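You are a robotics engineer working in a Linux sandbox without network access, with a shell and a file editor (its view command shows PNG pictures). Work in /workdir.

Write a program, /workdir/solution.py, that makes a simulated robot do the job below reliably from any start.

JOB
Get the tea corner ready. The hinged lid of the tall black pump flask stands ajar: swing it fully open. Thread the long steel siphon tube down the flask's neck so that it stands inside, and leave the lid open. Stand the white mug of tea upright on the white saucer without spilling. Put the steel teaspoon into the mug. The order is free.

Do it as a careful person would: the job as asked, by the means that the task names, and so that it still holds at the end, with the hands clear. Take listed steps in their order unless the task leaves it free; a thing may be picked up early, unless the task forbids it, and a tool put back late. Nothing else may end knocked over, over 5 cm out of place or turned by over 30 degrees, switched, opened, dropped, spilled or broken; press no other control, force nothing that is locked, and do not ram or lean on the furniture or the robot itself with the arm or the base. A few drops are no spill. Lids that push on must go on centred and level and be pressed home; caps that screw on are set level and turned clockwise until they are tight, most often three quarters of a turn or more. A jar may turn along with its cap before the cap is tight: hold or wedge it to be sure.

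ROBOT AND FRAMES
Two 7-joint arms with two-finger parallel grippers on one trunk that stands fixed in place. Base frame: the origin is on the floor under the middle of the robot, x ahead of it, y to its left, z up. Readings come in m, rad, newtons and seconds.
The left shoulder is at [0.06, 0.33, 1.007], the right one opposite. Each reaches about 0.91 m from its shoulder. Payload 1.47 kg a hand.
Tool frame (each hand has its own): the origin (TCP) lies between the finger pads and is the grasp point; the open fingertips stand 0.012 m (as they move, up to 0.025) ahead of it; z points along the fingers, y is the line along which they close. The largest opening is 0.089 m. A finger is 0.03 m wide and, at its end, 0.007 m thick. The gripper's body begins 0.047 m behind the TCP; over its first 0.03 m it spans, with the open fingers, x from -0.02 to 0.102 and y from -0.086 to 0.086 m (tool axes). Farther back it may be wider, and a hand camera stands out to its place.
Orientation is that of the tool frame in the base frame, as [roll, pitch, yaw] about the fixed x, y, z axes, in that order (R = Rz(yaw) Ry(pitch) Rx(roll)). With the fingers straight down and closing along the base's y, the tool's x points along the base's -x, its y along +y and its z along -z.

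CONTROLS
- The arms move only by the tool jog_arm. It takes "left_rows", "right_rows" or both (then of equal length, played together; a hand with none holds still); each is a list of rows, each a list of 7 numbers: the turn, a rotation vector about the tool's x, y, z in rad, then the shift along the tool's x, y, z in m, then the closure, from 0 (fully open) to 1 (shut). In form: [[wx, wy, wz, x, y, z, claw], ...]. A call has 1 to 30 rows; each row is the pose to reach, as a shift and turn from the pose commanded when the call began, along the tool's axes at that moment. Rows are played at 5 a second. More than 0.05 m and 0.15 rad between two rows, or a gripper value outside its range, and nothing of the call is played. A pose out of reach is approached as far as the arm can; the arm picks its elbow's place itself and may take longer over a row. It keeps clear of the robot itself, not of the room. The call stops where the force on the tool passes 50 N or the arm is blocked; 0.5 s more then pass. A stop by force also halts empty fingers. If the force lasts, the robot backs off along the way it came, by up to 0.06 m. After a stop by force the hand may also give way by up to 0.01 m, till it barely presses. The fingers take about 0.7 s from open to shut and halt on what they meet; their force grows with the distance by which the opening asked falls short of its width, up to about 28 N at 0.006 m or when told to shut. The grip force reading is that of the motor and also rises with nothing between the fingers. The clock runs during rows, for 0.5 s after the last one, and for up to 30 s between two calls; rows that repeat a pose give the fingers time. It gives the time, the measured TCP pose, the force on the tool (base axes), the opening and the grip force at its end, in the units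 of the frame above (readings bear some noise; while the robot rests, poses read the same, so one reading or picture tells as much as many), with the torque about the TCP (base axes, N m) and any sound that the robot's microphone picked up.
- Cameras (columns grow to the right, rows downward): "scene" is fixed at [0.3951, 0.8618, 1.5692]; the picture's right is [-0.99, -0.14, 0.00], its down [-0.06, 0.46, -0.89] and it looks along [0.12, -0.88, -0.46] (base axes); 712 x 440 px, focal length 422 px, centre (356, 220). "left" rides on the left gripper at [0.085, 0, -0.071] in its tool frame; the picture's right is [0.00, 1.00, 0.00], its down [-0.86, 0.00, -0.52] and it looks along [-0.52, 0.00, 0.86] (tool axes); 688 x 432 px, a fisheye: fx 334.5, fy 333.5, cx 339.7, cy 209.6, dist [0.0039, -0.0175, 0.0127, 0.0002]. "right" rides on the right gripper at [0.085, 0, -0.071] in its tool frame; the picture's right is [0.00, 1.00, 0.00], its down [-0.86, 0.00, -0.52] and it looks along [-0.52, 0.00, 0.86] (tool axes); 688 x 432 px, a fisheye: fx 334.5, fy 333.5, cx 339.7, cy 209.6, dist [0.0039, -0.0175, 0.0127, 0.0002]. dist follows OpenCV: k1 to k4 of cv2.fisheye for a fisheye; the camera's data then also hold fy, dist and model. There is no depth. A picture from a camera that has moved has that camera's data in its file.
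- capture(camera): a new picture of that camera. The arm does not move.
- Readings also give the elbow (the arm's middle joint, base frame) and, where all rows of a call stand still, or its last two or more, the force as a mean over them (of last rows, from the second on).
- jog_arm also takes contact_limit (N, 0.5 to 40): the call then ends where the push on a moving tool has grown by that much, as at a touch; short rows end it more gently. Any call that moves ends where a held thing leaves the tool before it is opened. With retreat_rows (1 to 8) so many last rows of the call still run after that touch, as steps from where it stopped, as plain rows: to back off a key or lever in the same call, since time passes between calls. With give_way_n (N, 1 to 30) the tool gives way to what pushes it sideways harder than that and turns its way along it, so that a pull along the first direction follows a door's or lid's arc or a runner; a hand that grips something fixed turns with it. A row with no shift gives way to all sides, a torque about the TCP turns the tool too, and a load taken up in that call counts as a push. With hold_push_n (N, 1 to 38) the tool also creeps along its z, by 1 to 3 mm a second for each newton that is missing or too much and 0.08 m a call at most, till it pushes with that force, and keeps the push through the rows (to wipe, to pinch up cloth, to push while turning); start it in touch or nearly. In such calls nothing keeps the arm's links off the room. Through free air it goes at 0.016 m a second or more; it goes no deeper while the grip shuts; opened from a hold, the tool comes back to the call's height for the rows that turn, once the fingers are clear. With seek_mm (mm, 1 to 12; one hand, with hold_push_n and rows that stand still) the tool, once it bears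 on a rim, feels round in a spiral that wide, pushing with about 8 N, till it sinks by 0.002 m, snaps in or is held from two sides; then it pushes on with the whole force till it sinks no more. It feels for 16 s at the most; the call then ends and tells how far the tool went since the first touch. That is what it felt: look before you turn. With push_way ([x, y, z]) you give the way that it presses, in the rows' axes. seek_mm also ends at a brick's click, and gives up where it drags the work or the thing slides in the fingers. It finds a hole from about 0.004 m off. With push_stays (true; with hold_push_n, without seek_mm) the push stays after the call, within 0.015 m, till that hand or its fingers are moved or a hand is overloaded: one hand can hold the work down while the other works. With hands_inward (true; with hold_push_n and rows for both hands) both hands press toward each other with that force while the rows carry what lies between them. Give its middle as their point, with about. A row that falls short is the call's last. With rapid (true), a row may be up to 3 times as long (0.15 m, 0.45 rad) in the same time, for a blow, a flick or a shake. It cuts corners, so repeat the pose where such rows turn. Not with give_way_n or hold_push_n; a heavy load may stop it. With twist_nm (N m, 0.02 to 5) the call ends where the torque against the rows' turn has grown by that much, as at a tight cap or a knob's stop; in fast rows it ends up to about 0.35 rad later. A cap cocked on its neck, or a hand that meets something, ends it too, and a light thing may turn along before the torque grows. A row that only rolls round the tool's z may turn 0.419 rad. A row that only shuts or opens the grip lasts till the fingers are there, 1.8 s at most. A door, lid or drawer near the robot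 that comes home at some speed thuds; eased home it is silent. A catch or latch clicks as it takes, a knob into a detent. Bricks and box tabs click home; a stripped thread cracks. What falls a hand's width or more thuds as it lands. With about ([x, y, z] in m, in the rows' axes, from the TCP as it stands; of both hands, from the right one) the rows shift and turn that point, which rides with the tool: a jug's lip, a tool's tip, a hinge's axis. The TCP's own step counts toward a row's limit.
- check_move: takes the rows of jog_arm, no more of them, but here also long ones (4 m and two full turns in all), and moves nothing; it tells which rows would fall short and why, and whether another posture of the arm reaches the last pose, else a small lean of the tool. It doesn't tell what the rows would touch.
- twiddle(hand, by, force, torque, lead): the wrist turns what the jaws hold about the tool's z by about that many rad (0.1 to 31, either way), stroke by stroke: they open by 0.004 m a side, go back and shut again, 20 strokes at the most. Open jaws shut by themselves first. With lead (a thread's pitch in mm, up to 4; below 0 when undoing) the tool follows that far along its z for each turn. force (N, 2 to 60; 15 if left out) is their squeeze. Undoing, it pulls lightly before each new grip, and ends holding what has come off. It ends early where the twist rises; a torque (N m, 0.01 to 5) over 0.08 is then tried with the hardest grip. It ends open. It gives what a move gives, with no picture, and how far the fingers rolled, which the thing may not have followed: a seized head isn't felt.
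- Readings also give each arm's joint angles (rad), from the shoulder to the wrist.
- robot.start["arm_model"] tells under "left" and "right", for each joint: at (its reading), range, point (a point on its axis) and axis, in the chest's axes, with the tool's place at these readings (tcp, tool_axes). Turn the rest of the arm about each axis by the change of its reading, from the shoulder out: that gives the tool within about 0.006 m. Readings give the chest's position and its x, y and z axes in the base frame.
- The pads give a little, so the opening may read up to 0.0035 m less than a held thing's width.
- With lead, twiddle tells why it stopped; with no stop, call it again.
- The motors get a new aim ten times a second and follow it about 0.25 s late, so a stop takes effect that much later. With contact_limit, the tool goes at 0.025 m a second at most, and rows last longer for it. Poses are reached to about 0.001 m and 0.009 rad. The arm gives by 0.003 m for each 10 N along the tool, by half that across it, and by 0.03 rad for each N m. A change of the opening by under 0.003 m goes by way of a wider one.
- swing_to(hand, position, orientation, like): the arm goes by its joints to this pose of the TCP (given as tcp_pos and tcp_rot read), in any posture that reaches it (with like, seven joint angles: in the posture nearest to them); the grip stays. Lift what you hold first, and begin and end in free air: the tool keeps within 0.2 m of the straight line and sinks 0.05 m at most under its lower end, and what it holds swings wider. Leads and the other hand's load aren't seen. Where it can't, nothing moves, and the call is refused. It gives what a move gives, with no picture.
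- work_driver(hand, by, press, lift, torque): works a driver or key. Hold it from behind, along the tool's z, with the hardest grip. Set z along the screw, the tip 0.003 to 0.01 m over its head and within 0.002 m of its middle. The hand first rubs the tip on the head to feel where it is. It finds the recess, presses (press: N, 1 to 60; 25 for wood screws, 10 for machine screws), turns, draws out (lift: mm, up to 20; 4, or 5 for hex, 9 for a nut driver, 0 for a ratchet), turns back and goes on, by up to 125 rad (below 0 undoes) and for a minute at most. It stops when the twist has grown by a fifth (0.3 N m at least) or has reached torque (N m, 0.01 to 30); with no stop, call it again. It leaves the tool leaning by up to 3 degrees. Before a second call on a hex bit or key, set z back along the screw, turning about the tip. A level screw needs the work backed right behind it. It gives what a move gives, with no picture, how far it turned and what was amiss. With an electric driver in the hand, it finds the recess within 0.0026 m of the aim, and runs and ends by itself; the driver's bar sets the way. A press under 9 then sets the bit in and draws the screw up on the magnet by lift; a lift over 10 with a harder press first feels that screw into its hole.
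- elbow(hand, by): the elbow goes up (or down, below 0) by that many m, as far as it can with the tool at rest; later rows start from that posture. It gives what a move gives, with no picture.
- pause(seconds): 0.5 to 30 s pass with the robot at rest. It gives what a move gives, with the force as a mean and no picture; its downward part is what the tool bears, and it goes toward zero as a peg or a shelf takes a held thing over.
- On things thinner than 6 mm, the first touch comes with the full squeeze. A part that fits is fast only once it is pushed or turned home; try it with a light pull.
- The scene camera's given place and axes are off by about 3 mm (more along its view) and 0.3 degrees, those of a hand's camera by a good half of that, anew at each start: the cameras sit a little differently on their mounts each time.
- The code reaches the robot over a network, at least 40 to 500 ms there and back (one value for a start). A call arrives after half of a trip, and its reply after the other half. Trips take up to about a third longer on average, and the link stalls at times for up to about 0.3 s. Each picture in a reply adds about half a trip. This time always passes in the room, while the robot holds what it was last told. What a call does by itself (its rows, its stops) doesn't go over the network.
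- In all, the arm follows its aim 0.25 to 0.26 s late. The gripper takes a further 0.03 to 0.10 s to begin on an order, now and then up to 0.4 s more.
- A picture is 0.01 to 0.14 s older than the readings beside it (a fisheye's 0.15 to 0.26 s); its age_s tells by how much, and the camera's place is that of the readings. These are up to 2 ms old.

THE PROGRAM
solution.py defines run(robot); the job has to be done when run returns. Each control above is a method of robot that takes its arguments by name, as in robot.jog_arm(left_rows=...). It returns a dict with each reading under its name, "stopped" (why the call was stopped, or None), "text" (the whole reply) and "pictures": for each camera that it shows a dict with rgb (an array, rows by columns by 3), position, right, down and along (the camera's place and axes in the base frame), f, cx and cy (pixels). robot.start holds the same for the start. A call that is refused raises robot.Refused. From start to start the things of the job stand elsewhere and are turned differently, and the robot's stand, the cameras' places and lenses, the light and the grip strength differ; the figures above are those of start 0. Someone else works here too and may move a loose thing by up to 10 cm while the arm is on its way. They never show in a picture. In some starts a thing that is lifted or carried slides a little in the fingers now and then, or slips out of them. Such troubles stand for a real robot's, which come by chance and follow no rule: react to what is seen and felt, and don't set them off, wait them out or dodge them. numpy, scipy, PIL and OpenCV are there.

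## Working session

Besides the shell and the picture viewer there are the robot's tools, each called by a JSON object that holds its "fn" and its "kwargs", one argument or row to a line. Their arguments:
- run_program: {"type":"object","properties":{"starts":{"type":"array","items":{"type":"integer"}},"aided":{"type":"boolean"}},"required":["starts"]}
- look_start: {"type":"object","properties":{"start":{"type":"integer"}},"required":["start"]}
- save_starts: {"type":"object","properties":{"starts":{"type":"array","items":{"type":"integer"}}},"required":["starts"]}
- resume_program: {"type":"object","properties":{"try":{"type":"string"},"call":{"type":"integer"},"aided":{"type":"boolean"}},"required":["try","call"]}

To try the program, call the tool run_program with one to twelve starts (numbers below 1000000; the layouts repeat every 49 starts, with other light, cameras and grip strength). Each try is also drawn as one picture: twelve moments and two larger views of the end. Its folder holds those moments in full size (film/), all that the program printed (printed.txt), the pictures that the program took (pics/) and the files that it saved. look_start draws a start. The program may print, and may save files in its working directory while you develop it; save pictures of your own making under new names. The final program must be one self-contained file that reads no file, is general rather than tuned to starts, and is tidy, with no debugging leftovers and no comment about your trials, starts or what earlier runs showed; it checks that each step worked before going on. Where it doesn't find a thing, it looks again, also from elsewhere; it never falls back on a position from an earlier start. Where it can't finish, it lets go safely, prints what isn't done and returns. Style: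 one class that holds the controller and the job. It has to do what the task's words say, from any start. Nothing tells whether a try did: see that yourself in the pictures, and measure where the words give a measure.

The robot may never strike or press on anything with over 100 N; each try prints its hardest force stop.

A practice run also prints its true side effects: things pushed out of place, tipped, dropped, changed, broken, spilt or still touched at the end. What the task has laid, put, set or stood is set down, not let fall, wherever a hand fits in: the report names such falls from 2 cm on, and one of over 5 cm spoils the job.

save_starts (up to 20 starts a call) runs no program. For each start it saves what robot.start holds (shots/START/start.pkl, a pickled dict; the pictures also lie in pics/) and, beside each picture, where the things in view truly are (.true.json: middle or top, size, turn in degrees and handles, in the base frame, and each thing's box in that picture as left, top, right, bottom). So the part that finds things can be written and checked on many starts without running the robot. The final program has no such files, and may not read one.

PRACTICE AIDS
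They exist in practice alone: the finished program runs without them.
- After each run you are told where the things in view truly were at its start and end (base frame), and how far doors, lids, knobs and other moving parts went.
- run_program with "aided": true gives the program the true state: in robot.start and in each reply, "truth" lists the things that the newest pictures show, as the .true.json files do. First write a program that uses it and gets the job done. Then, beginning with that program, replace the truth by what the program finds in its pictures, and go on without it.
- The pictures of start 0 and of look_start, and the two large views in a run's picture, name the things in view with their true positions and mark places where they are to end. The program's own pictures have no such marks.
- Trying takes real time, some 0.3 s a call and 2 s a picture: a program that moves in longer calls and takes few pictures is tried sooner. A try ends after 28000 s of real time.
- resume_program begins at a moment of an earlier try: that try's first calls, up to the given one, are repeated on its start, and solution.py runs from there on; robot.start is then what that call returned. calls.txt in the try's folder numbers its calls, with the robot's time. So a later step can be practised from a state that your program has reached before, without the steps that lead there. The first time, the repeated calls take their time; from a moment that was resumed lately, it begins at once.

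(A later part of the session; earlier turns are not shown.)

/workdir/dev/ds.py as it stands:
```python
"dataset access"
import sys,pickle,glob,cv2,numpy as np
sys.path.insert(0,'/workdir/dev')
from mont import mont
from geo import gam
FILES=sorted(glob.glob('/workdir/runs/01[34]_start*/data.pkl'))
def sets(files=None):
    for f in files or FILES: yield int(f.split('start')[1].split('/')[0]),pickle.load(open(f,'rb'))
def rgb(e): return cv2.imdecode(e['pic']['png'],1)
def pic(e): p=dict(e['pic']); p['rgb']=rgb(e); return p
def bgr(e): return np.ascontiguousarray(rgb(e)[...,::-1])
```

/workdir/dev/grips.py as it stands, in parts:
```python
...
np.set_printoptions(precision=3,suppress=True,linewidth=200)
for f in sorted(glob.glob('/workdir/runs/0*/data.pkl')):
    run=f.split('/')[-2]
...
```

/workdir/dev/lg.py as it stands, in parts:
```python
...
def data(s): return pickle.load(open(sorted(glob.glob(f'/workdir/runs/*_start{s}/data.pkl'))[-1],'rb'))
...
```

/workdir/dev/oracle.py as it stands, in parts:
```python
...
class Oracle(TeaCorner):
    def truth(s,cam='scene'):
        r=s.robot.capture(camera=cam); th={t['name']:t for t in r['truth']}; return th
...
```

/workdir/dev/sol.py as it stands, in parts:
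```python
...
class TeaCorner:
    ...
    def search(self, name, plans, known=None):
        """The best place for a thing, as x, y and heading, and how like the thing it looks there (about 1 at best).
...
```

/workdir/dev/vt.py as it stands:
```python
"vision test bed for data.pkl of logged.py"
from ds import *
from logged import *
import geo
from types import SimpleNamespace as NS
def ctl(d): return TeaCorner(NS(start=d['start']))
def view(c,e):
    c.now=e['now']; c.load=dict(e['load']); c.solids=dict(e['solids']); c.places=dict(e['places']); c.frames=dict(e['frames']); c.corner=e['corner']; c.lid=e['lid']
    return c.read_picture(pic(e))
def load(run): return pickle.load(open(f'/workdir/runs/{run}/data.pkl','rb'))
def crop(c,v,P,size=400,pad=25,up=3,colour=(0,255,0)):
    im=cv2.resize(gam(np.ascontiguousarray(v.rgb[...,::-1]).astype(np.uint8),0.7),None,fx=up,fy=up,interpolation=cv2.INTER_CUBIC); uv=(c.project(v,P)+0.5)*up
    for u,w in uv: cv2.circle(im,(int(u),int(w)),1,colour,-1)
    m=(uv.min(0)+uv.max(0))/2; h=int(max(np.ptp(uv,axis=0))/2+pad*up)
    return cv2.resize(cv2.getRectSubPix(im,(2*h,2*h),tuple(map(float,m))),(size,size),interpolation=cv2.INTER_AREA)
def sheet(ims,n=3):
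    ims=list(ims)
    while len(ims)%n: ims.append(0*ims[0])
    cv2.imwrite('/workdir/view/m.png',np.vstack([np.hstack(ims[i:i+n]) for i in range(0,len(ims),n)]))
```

{"fn": "run_program", "kwargs": {
  "starts": [385,386,387,388,389,390,391],
  "aided": true
}}

```text
start 385: the program ran to its end; ended at 311 s after 130 calls; force stops 0; side effects: none; picture: runs/028_start385/film.png
truly, at the start (base frame, m): far flask lid middle [0.615, -0.221, 1.243], turned to 34.3 degrees (shut 0.0, open 95.0); flask siphon middle [0.418, -0.147, 0.915], turned 148.0 degrees; mug middle [0.6, 0.159, 0.945], turned 90.0 degrees; saucer middle [0.445, 0.176, 0.911], turned 171.0 degrees; teaspoon middle [0.462, 0.022, 0.907], turned -179.0 degrees; pump flask middle [0.614, -0.2, 1.046], turned -177.0 degrees
truly, at the end (base frame, m): far flask lid middle [0.619, -0.308, 1.263], turned to 95.0 degrees (shut 0.0, open 95.0); flask siphon middle [0.617, -0.214, 1.074], turned 119.0 degrees; flask top [0.615, -0.213, 0.949], turned -178.0 degrees; mug middle [0.445, 0.195, 0.952], turned 90.0 degrees; saucer middle [0.445, 0.176, 0.911], turned 171.0 degrees; teaspoon middle [0.469, 0.176, 0.977], turned -176.0 degrees
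truly, parts that move: far flask lid turns from 0 (shut) to 95 (open) degrees: 34.3 at the start, 34.3 to 95 on the way, 95 at the end; soap bottle flip cap turns from 0 (shut) to 160 (open) degrees: 152 at the start, 152 to 152 on the way, 152 at the end; tap spout turns from 0 (shut) to 115 (open) degrees: 0 at the start, 0 to 0 on the way, 0 at the end; tap lever turns from 0 (shut) to 45 (open) degrees: -0 at the start, -0 to -0 on the way, -0 at the end; far flask pump slides from 0 (shut) to 22 (open) mm: -0 at the start, -0 to -0 on the way, -0 at the end; far window handle turns from 0 (shut) to 90 (open) degrees: 0 at the start, 0 to 0 on the way, 0 at the end
The tea corner is ready.

start 386: the program ran to its end; ended at 369 s after 141 calls; force stops 0; side effects: none; picture: runs/028_start386/film.png
truly, at the start (base frame, m): far flask lid middle [0.65, -0.192, 1.243], turned to 34.3 degrees (shut 0.0, open 95.0); flask siphon middle [0.418, -0.097, 0.915], turned 148.0 degrees; mug middle [0.599, 0.204, 0.945], turned -93.0 degrees; saucer middle [0.382, 0.162, 0.911], turned 10.0 degrees; teaspoon middle [0.343, -0.064, 0.907], turned 66.0 degrees; pump flask middle [0.634, -0.178, 1.046], turned -133.0 degrees; bottle cap middle [0.676, 0.064, 1.187], turned -140.0 degrees
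truly, at the end (base frame, m): far flask lid middle [0.714, -0.251, 1.263], turned to 95.0 degrees (shut 0.0, open 95.0); flask siphon middle [0.643, -0.185, 1.074], turned 158.0 degrees; mug middle [0.38, 0.147, 0.952], turned -93.0 degrees; saucer middle [0.382, 0.162, 0.911], turned 10.0 degrees; teaspoon middle [0.363, 0.151, 0.977], turned 45.0 degrees
truly, parts that move: far flask lid turns from 0 (shut) to 95 (open) degrees: 34.3 at the start, 34.3 to 95 on the way, 95 at the end; soap bottle flip cap turns from 0 (shut) to 160 (open) degrees: 152 at the start, 152 to 152 on the way, 152 at the end; tap spout turns from 0 (shut) to 115 (open) degrees: 0 at the start, 0 to 0 on the way, 0 at the end; far window handle turns from 0 (shut) to 90 (open) degrees: 0 at the start, 0 to 0 on the way, 0 at the end; tap lever turns from 0 (shut) to 45 (open) degrees: -0 at the start, -0 to -0 on the way, -0 at the end
The tea corner is ready.

start 387: the program ran to its end; ended at 386 s after 160 calls; force stops 0; side effects: none; picture: runs/028_start387/film.png
truly, at the start (base frame, m): far flask lid middle [0.62, -0.253, 1.243], turned to 34.3 degrees (shut 0.0, open 95.0); flask siphon middle [0.468, -0.097, 0.915], turned 148.0 degrees; flask top [0.628, -0.255, 0.949], turned 78.0 degrees; mug middle [0.646, 0.234, 0.945], turned -91.0 degrees; saucer middle [0.441, 0.206, 0.911], turned -124.0 degrees; teaspoon middle [0.375, 0.007, 0.907], turned 81.0 degrees; far flask pump middle [0.594, -0.248, 1.251], slid to -0.0 (shut 0.0, open 0.022); pump flask middle [0.641, -0.258, 1.046], turned 78.0 degrees
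truly, at the end (base frame, m): far flask lid middle [0.535, -0.235, 1.263], turned to 95.0 degrees (shut 0.0, open 95.0); flask siphon middle [0.624, -0.257, 1.074], turned 104.0 degrees; mug middle [0.44, 0.186, 0.952], turned -91.0 degrees; saucer middle [0.441, 0.206, 0.911], turned -124.0 degrees; teaspoon middle [0.441, 0.182, 0.976], turned 91.0 degrees; far flask pump middle [0.515, -0.23, 1.243], slid to -0.0 (shut 0.0, open 0.022)
truly, parts that move: far flask lid turns from 0 (shut) to 95 (open) degrees: 34.3 at the start, 34 to 95 on the way, 95 at the end; far flask pump slides from 0 (shut) to 22 (open) mm: -0 at the start, -0 to -0 on the way, -0 at the end; soap bottle flip cap turns from 0 (shut) to 160 (open) degrees: 152 at the start, 152 to 152 on the way, 152 at the end; tap spout turns from 0 (shut) to 115 (open) degrees: 0 at the start, 0 to 0 on the way, 0 at the end; tap lever turns from 0 (shut) to 45 (open) degrees: -0 at the start, -0 to -0 on the way, -0 at the end; far window handle turns from 0 (shut) to 90 (open) degrees: 0 at the start, 0 to 0 on the way, 0 at the end
The tea corner is ready.

start 388: the program ran to its end; ended at 368 s after 154 calls; force stops 0; side effects: none; picture: runs/028_start388/film.png
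truly, at the start (base frame, m): far flask lid middle [0.665, -0.171, 1.243], turned to 34.3 degrees (shut 0.0, open 95.0); flask siphon middle [0.368, -0.097, 0.915], turned 148.0 degrees; mug middle [0.565, 0.218, 0.945], turned 87.0 degrees; saucer middle [0.373, 0.229, 0.911], turned 94.0 degrees; teaspoon middle [0.455, 0.058, 0.907], turned -4.0 degrees; pump flask middle [0.668, -0.192, 1.046], turned 9.0 degrees; bottle cap middle [0.626, 0.064, 1.187], turned -140.0 degrees; far flask pump middle [0.661, -0.144, 1.251], slid to -0.0 (shut 0.0, open 0.022); soap bottle flip cap middle [0.705, 0.204, 1.106], turned to 152.0 degrees (shut 0.0, open 160.0); bottle cap middle [0.703, 0.138, 1.187], turned -132.0 degrees; tap spout middle [0.701, 0.546, 1.162], turned to 0.0 degrees (shut 0.0, open 115.0); water bottle middle [0.626, 0.064, 1.045], turned -140.0 degrees
truly, at the end (base frame, m): far flask lid middle [0.651, -0.086, 1.263], turned to 95.0 degrees (shut 0.0, open 95.0); flask siphon middle [0.662, -0.174, 1.074], turned -112.0 degrees; mug middle [0.374, 0.25, 0.952], turned 87.0 degrees; saucer middle [0.373, 0.229, 0.911], turned 94.0 degrees; teaspoon middle [0.372, 0.208, 0.976], turned 98.0 degrees
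truly, parts that move: far flask lid turns from 0 (shut) to 95 (open) degrees: 34.3 at the start, 34.3 to 95 on the way, 95 at the end; far flask pump slides from 0 (shut) to 22 (open) mm: -0 at the start, -0 to -0 on the way, -0 at the end; soap bottle flip cap turns from 0 (shut) to 160 (open) degrees: 152 at the start, 152 to 152 on the way, 152 at the end; tap spout turns from 0 (shut) to 115 (open) degrees: 0 at the start, 0 to 0 on the way, 0 at the end; tap lever turns from 0 (shut) to 45 (open) degrees: -0 at the start, -0 to -0 on the way, -0 at the end; far window handle turns from 0 (shut) to 90 (open) degrees: 0 at the start, 0 to 0 on the way, 0 at the end
Trouble: the siphon has been moved.
The tea corner is ready.

start 389: the program ran to its end; ended at 353 s after 143 calls; force stops 0; side effects: none; picture: runs/028_start389/film.png
truly, at the start (base frame, m): far flask lid middle [0.663, -0.274, 1.243], turned to 34.3 degrees (shut 0.0, open 95.0); flask siphon middle [0.418, -0.097, 0.915], turned 148.0 degrees; mug middle [0.616, 0.226, 0.945], turned -71.0 degrees; saucer middle [0.449, 0.197, 0.911], turned -14.0 degrees; teaspoon middle [0.53, 0.023, 0.907], turned -153.0 degrees; pump flask middle [0.653, -0.255, 1.046], turned -151.0 degrees; bottle cap middle [0.676, 0.064, 1.187], turned -140.0 degrees
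truly, at the end (base frame, m): far flask lid middle [0.704, -0.35, 1.263], turned to 95.0 degrees (shut 0.0, open 95.0); flask siphon middle [0.662, -0.273, 1.074], turned 149.0 degrees; mug middle [0.455, 0.179, 0.952], turned -70.0 degrees; saucer middle [0.449, 0.197, 0.911], turned -15.0 degrees; teaspoon middle [0.47, 0.202, 0.976], turned -167.0 degrees
truly, parts that move: far flask lid turns from 0 (shut) to 95 (open) degrees: 34.3 at the start, 34.3 to 95 on the way, 95 at the end; soap bottle flip cap turns from 0 (shut) to 160 (open) degrees: 152 at the start, 152 to 152 on the way, 152 at the end; tap spout turns from 0 (shut) to 115 (open) degrees: 0 at the start, 0 to 0 on the way, 0 at the end; tap lever turns from 0 (shut) to 45 (open) degrees: -0 at the start, -0 to -0 on the way, -0 at the end; far flask pump slides from 0 (shut) to 22 (open) mm: -0 at the start, -0 to -0 on the way, -0 at the end; far window handle turns from 0 (shut) to 90 (open) degrees: 0 at the start, 0 to 0 on the way, 0 at the end
The tea corner is ready.

start 390: the program ran to its end; ended at 309 s after 135 calls; force stops 0; side effects: none; picture: runs/028_start390/film.png
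truly, at the start (base frame, m): far flask lid middle [0.639, -0.229, 1.243], turned to 34.3 degrees (shut 0.0, open 95.0); flask siphon middle [0.418, -0.147, 0.915], turned 148.0 degrees; mug middle [0.567, 0.186, 0.945], turned -175.0 degrees; saucer middle [0.402, 0.149, 0.911], turned -97.0 degrees; teaspoon middle [0.49, 0.02, 0.907], turned 0.0 degrees; pump flask middle [0.618, -0.224, 1.046], turned -103.0 degrees
truly, at the end (base frame, m): far flask lid middle [0.723, -0.249, 1.263], turned to 95.0 degrees (shut 0.0, open 95.0); flask siphon middle [0.626, -0.223, 1.074], turned -177.0 degrees; mug middle [0.384, 0.148, 0.952], turned -176.0 degrees; saucer middle [0.402, 0.149, 0.911], turned -97.0 degrees; teaspoon middle [0.39, 0.13, 0.977], turned 56.0 degrees
truly, parts that move: far flask lid turns from 0 (shut) to 95 (open) degrees: 34.3 at the start, 34.3 to 95 on the way, 95 at the end; soap bottle flip cap turns from 0 (shut) to 160 (open) degrees: 152 at the start, 152 to 152 on the way, 152 at the end; tap spout turns from 0 (shut) to 115 (open) degrees: 0 at the start, 0 to 0 on the way, 0 at the end; tap lever turns from 0 (shut) to 45 (open) degrees: -0 at the start, -0 to -0 on the way, -0 at the end; far window handle turns from 0 (shut) to 90 (open) degrees: 0 at the start, 0 to 0 on the way, 0 at the end; far flask pump slides from 0 (shut) to 22 (open) mm: -0 at the start, -0 to -0 on the way, -0 at the end
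The tea corner is ready.

start 391: the program ran to its end; ended at 403 s after 151 calls; force stops 0; side effects: none; picture: runs/028_start391/film.png
truly, at the start (base frame, m): far flask lid middle [0.71, -0.267, 1.243], turned to 34.3 degrees (shut 0.0, open 95.0); flask siphon middle [0.418, -0.147, 0.915], turned 148.0 degrees; mug middle [0.6, 0.159, 0.945], turned 90.0 degrees; saucer middle [0.456, 0.183, 0.911], turned 178.0 degrees; teaspoon middle [0.506, -0.086, 0.907], turned -86.0 degrees; far flask pump middle [0.684, -0.272, 1.251], slid to -0.0 (shut 0.0, open 0.022); pump flask middle [0.731, -0.263, 1.046], turned 101.0 degrees
truly, at the end (base frame, m): far flask lid middle [0.627, -0.282, 1.263], turned to 93.6 degrees (shut 0.0, open 95.0); flask siphon middle [0.719, -0.267, 1.074], turned 90.0 degrees; flask top [0.718, -0.265, 0.949], turned 101.0 degrees; mug middle [0.456, 0.201, 0.952], turned 90.0 degrees; saucer middle [0.456, 0.183, 0.911], turned 178.0 degrees; teaspoon middle [0.476, 0.189, 0.975], turned -173.0 degrees; far flask pump middle [0.607, -0.286, 1.244], slid to -0.0 (shut 0.0, open 0.022)
truly, parts that move: far flask lid turns from 0 (shut) to 95 (open) degrees: 34.3 at the start, 34.3 to 95 on the way, 93.6 at the end; far flask pump slides from 0 (shut) to 22 (open) mm: -0 at the start, -0 to -0 on the way, -0 at the end; soap bottle flip cap turns from 0 (shut) to 160 (open) degrees: 152 at the start, 152 to 152 on the way, 152 at the end; tap spout turns from 0 (shut) to 115 (open) degrees: 0 at the start, 0 to 0 on the way, 0 at the end; tap lever turns from 0 (shut) to 45 (open) degrees: -0 at the start, -0 to -0 on the way, -0 at the end; far window handle turns from 0 (shut) to 90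 (open) degrees: 0 at the start, 0 to 0 on the way, 0 at the end
The tea corner is ready.
```

```bash
cd /workdir; cat > /tmp/mv.py <<'E'
from vt import *
import glob,re,collections
le=[]; n=0
for f in sorted(glob.glob('/workdir/runs/0*/data.pkl')):
    run=f.split('/')[-2]
    if run<'016': continue
    d=pickle.load(open(f,'rb'))
    if not d['data'][-1]['th']: continue
    n+=1; t0=truth(d['n']); out={}
    for e in d['data']:
        for k,name in list(NAME.items())+[('flask','far flask lid')]:
            if name in e['th'] and k not in e['lifted'] and k not in out and name in t0:
                key='pivot' if k=='flask' else 'centre'
                m=np.linalg.norm(np.subtract(e['th'][name][key],t0[name][key]))
                if m>0.008: out[k]='%.0f@%s'%(1000*m,e['tag'].split('<')[0])
    if out: print(run[1:3]+run[9:],out,end='; ')
    for l in open(f.replace('data.pkl','log.txt')):
        m=re.search(r'find_flask.* flask (\d) \[(\S+) (\S+) (\S+) (\S+)\] lid (\d+)',l)
        if m and int(m[6])>80: le.append(int(m[5]))
print(n,sorted(collections.Counter(le).items()))
E
dev/py /tmp/mv.py
```

```text
Traceback (most recent call last):
  File "/tmp/mv.py", line 12, in <module>
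    if name in e['th'] and k not in e['lifted'] and k not in out and name in t0:
                                    ~^^^^^^^^^^
KeyError: 'lifted'
```

```bash
cd /workdir; sed -i "s/run<'016'/run<'018'/" /tmp/mv.py; dev/py /tmp/mv.py
```

```text
18344 {'spoon': '73@check'}; 18348 {'spoon': '55@check'}; 18352 {'spoon': '89@check'}; 21361 {'spoon': '94@check'}; 22369 {'spoon': '60@check'}; 23373 {'spoon': '88@watch'}; 23377 {'spoon': '77@check'}; 24356 {'spoon': '76@check'}; 24374 {'spoon': '90@check'}; 27381 {'spoon': '94@check'}; 27384 {'spoon': '66@check'}; 52 [(-8, 1), (-3, 3), (-2, 15), (-1, 163), (0, 140), (1, 9), (2, 1)]
```

```bash
cd /workdir; dev/lg 028_start388 | grep -B4 -A8 'has been moved'; for r in runs/028_* runs/027_*; do grep -E 'rise|lid (left|right)' $r/log.txt | awk '{printf "%s %s %s %s; ",$3,$4,$5,$6}'; echo; done; grep -h 'like' runs/02[478]_*/log.txt | awk '{for(i=1;i<=NF;i++) if($i=="like"){k=($4 ~ /^check/)?"check":"find"; print k,$5,$(i+1)}}' | sort -k1,2 -k3n | awk '{k=$1" "$2; n[k]++; if(n[k]<=6) s[k]=s[k]" "$3} END{for(k in s) print k,n[k],s[k]}'
```

```text
 81 28 #10 find_flask<siphon_is_in flask 2 [1.9 0.9 0 -1] lid 94 score 1.75
 86 31 #12 find<pick_siphon siphon 1 [-0.7 2.6 0] like 0.84 gap 0.37 
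 102 35 #13 check<take<pick_siphon siphon 1 [1.0 2.6 1] like 0.46 gap 0.13 vis 0.51
 106 37 #14 check<take<pick_siphon siphon 1 [-47.7 -102.0 54] like 0.63 gap 0.02 vis 0.32
 109 38 !! Trouble: the siphon has been moved.
 114 42 #16 find_flask<siphon_is_in flask 1 [4.2 0.8 0 -0] lid 95 score 2.09
 124 46 #18 find_flask<siphon_is_in flask 2 [2.2 -0.4 1 -0] lid 95 score 1.86
 130 49 #20 find<pick_siphon siphon 1 [-1.0 -1.7 2] like 0.66 gap 0.21 
 138 51 #21 find<pick_siphon siphon 2 [-1.0 -1.6 -1] like 0.70 gap 0.45 
 151 54 #22 check<take<pick_siphon siphon 1 [-0.5 2.7 0] like 1.02 gap 0.52 vis 0.79
 155 56 #23 check<take<pick_siphon siphon 1 [-0.8 -0.6 0] like 1.02 gap 0.58 vis 0.74
 160 58 hold pick_siphon right siphon 0.0459 [0.11 0.28 0.93]
 183 62 rise 0.03 grip [-0.695 -0.003]
lid left 0.0 96; rise 0.016 grip [-0.588; 
lid right 0.0 96; rise 0.016 grip [-0.588; 
lid right 0.075 96; rise 0.08 grip [-0.588; 
lid right 0.0 96; rise 0.03 grip [-0.695; 
lid right 0.0 96; rise 0.016 grip [-0.588; rise 0.016 grip [-0.651; 
lid right 0.0 96; rise 0.016 grip [-0.588; 
lid right 0.0 65; lid right 0.0 96; rise 0.06 grip [-0.469; 
lid right 0.0 96; rise 0.016 grip [-0.695; 
lid right 0.0 96; rise 0.045 grip [-0.342; 
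lid right 0.075 96; rise 0.06 grip [-0.208; 
lid right 0.0 96; rise 0.016 grip [-0.588; 
lid right 0.0 96; rise 0.03 grip [-0.469; 
lid right 0.0 96; rise 0.016 grip [-0.695; lid left 0.0 96; 
lid left 0.0 96; rise 0.016 grip [-0.588; 
find True 1  0.76
find mug 182  0.60 0.64 0.64 0.64 0.65 0.67
find spoon 54  0.45 0.46 0.48 0.51 0.54 0.56
check siphon 46  0.21 0.30 0.31 0.34 0.39 0.46
find False 1  0.25
check saucer 19  0.55 0.65 0.74 0.76 0.78 0.81
find siphon 44  0.57 0.60 0.61 0.62 0.63 0.64
find saucer 78  1.04 1.05 1.07 1.07 1.11 1.13
check spoon 54  0.33 0.36 0.56 0.59 0.60 0.65
check mug 42  0.31 0.34 0.45 0.50 0.56 0.61
```

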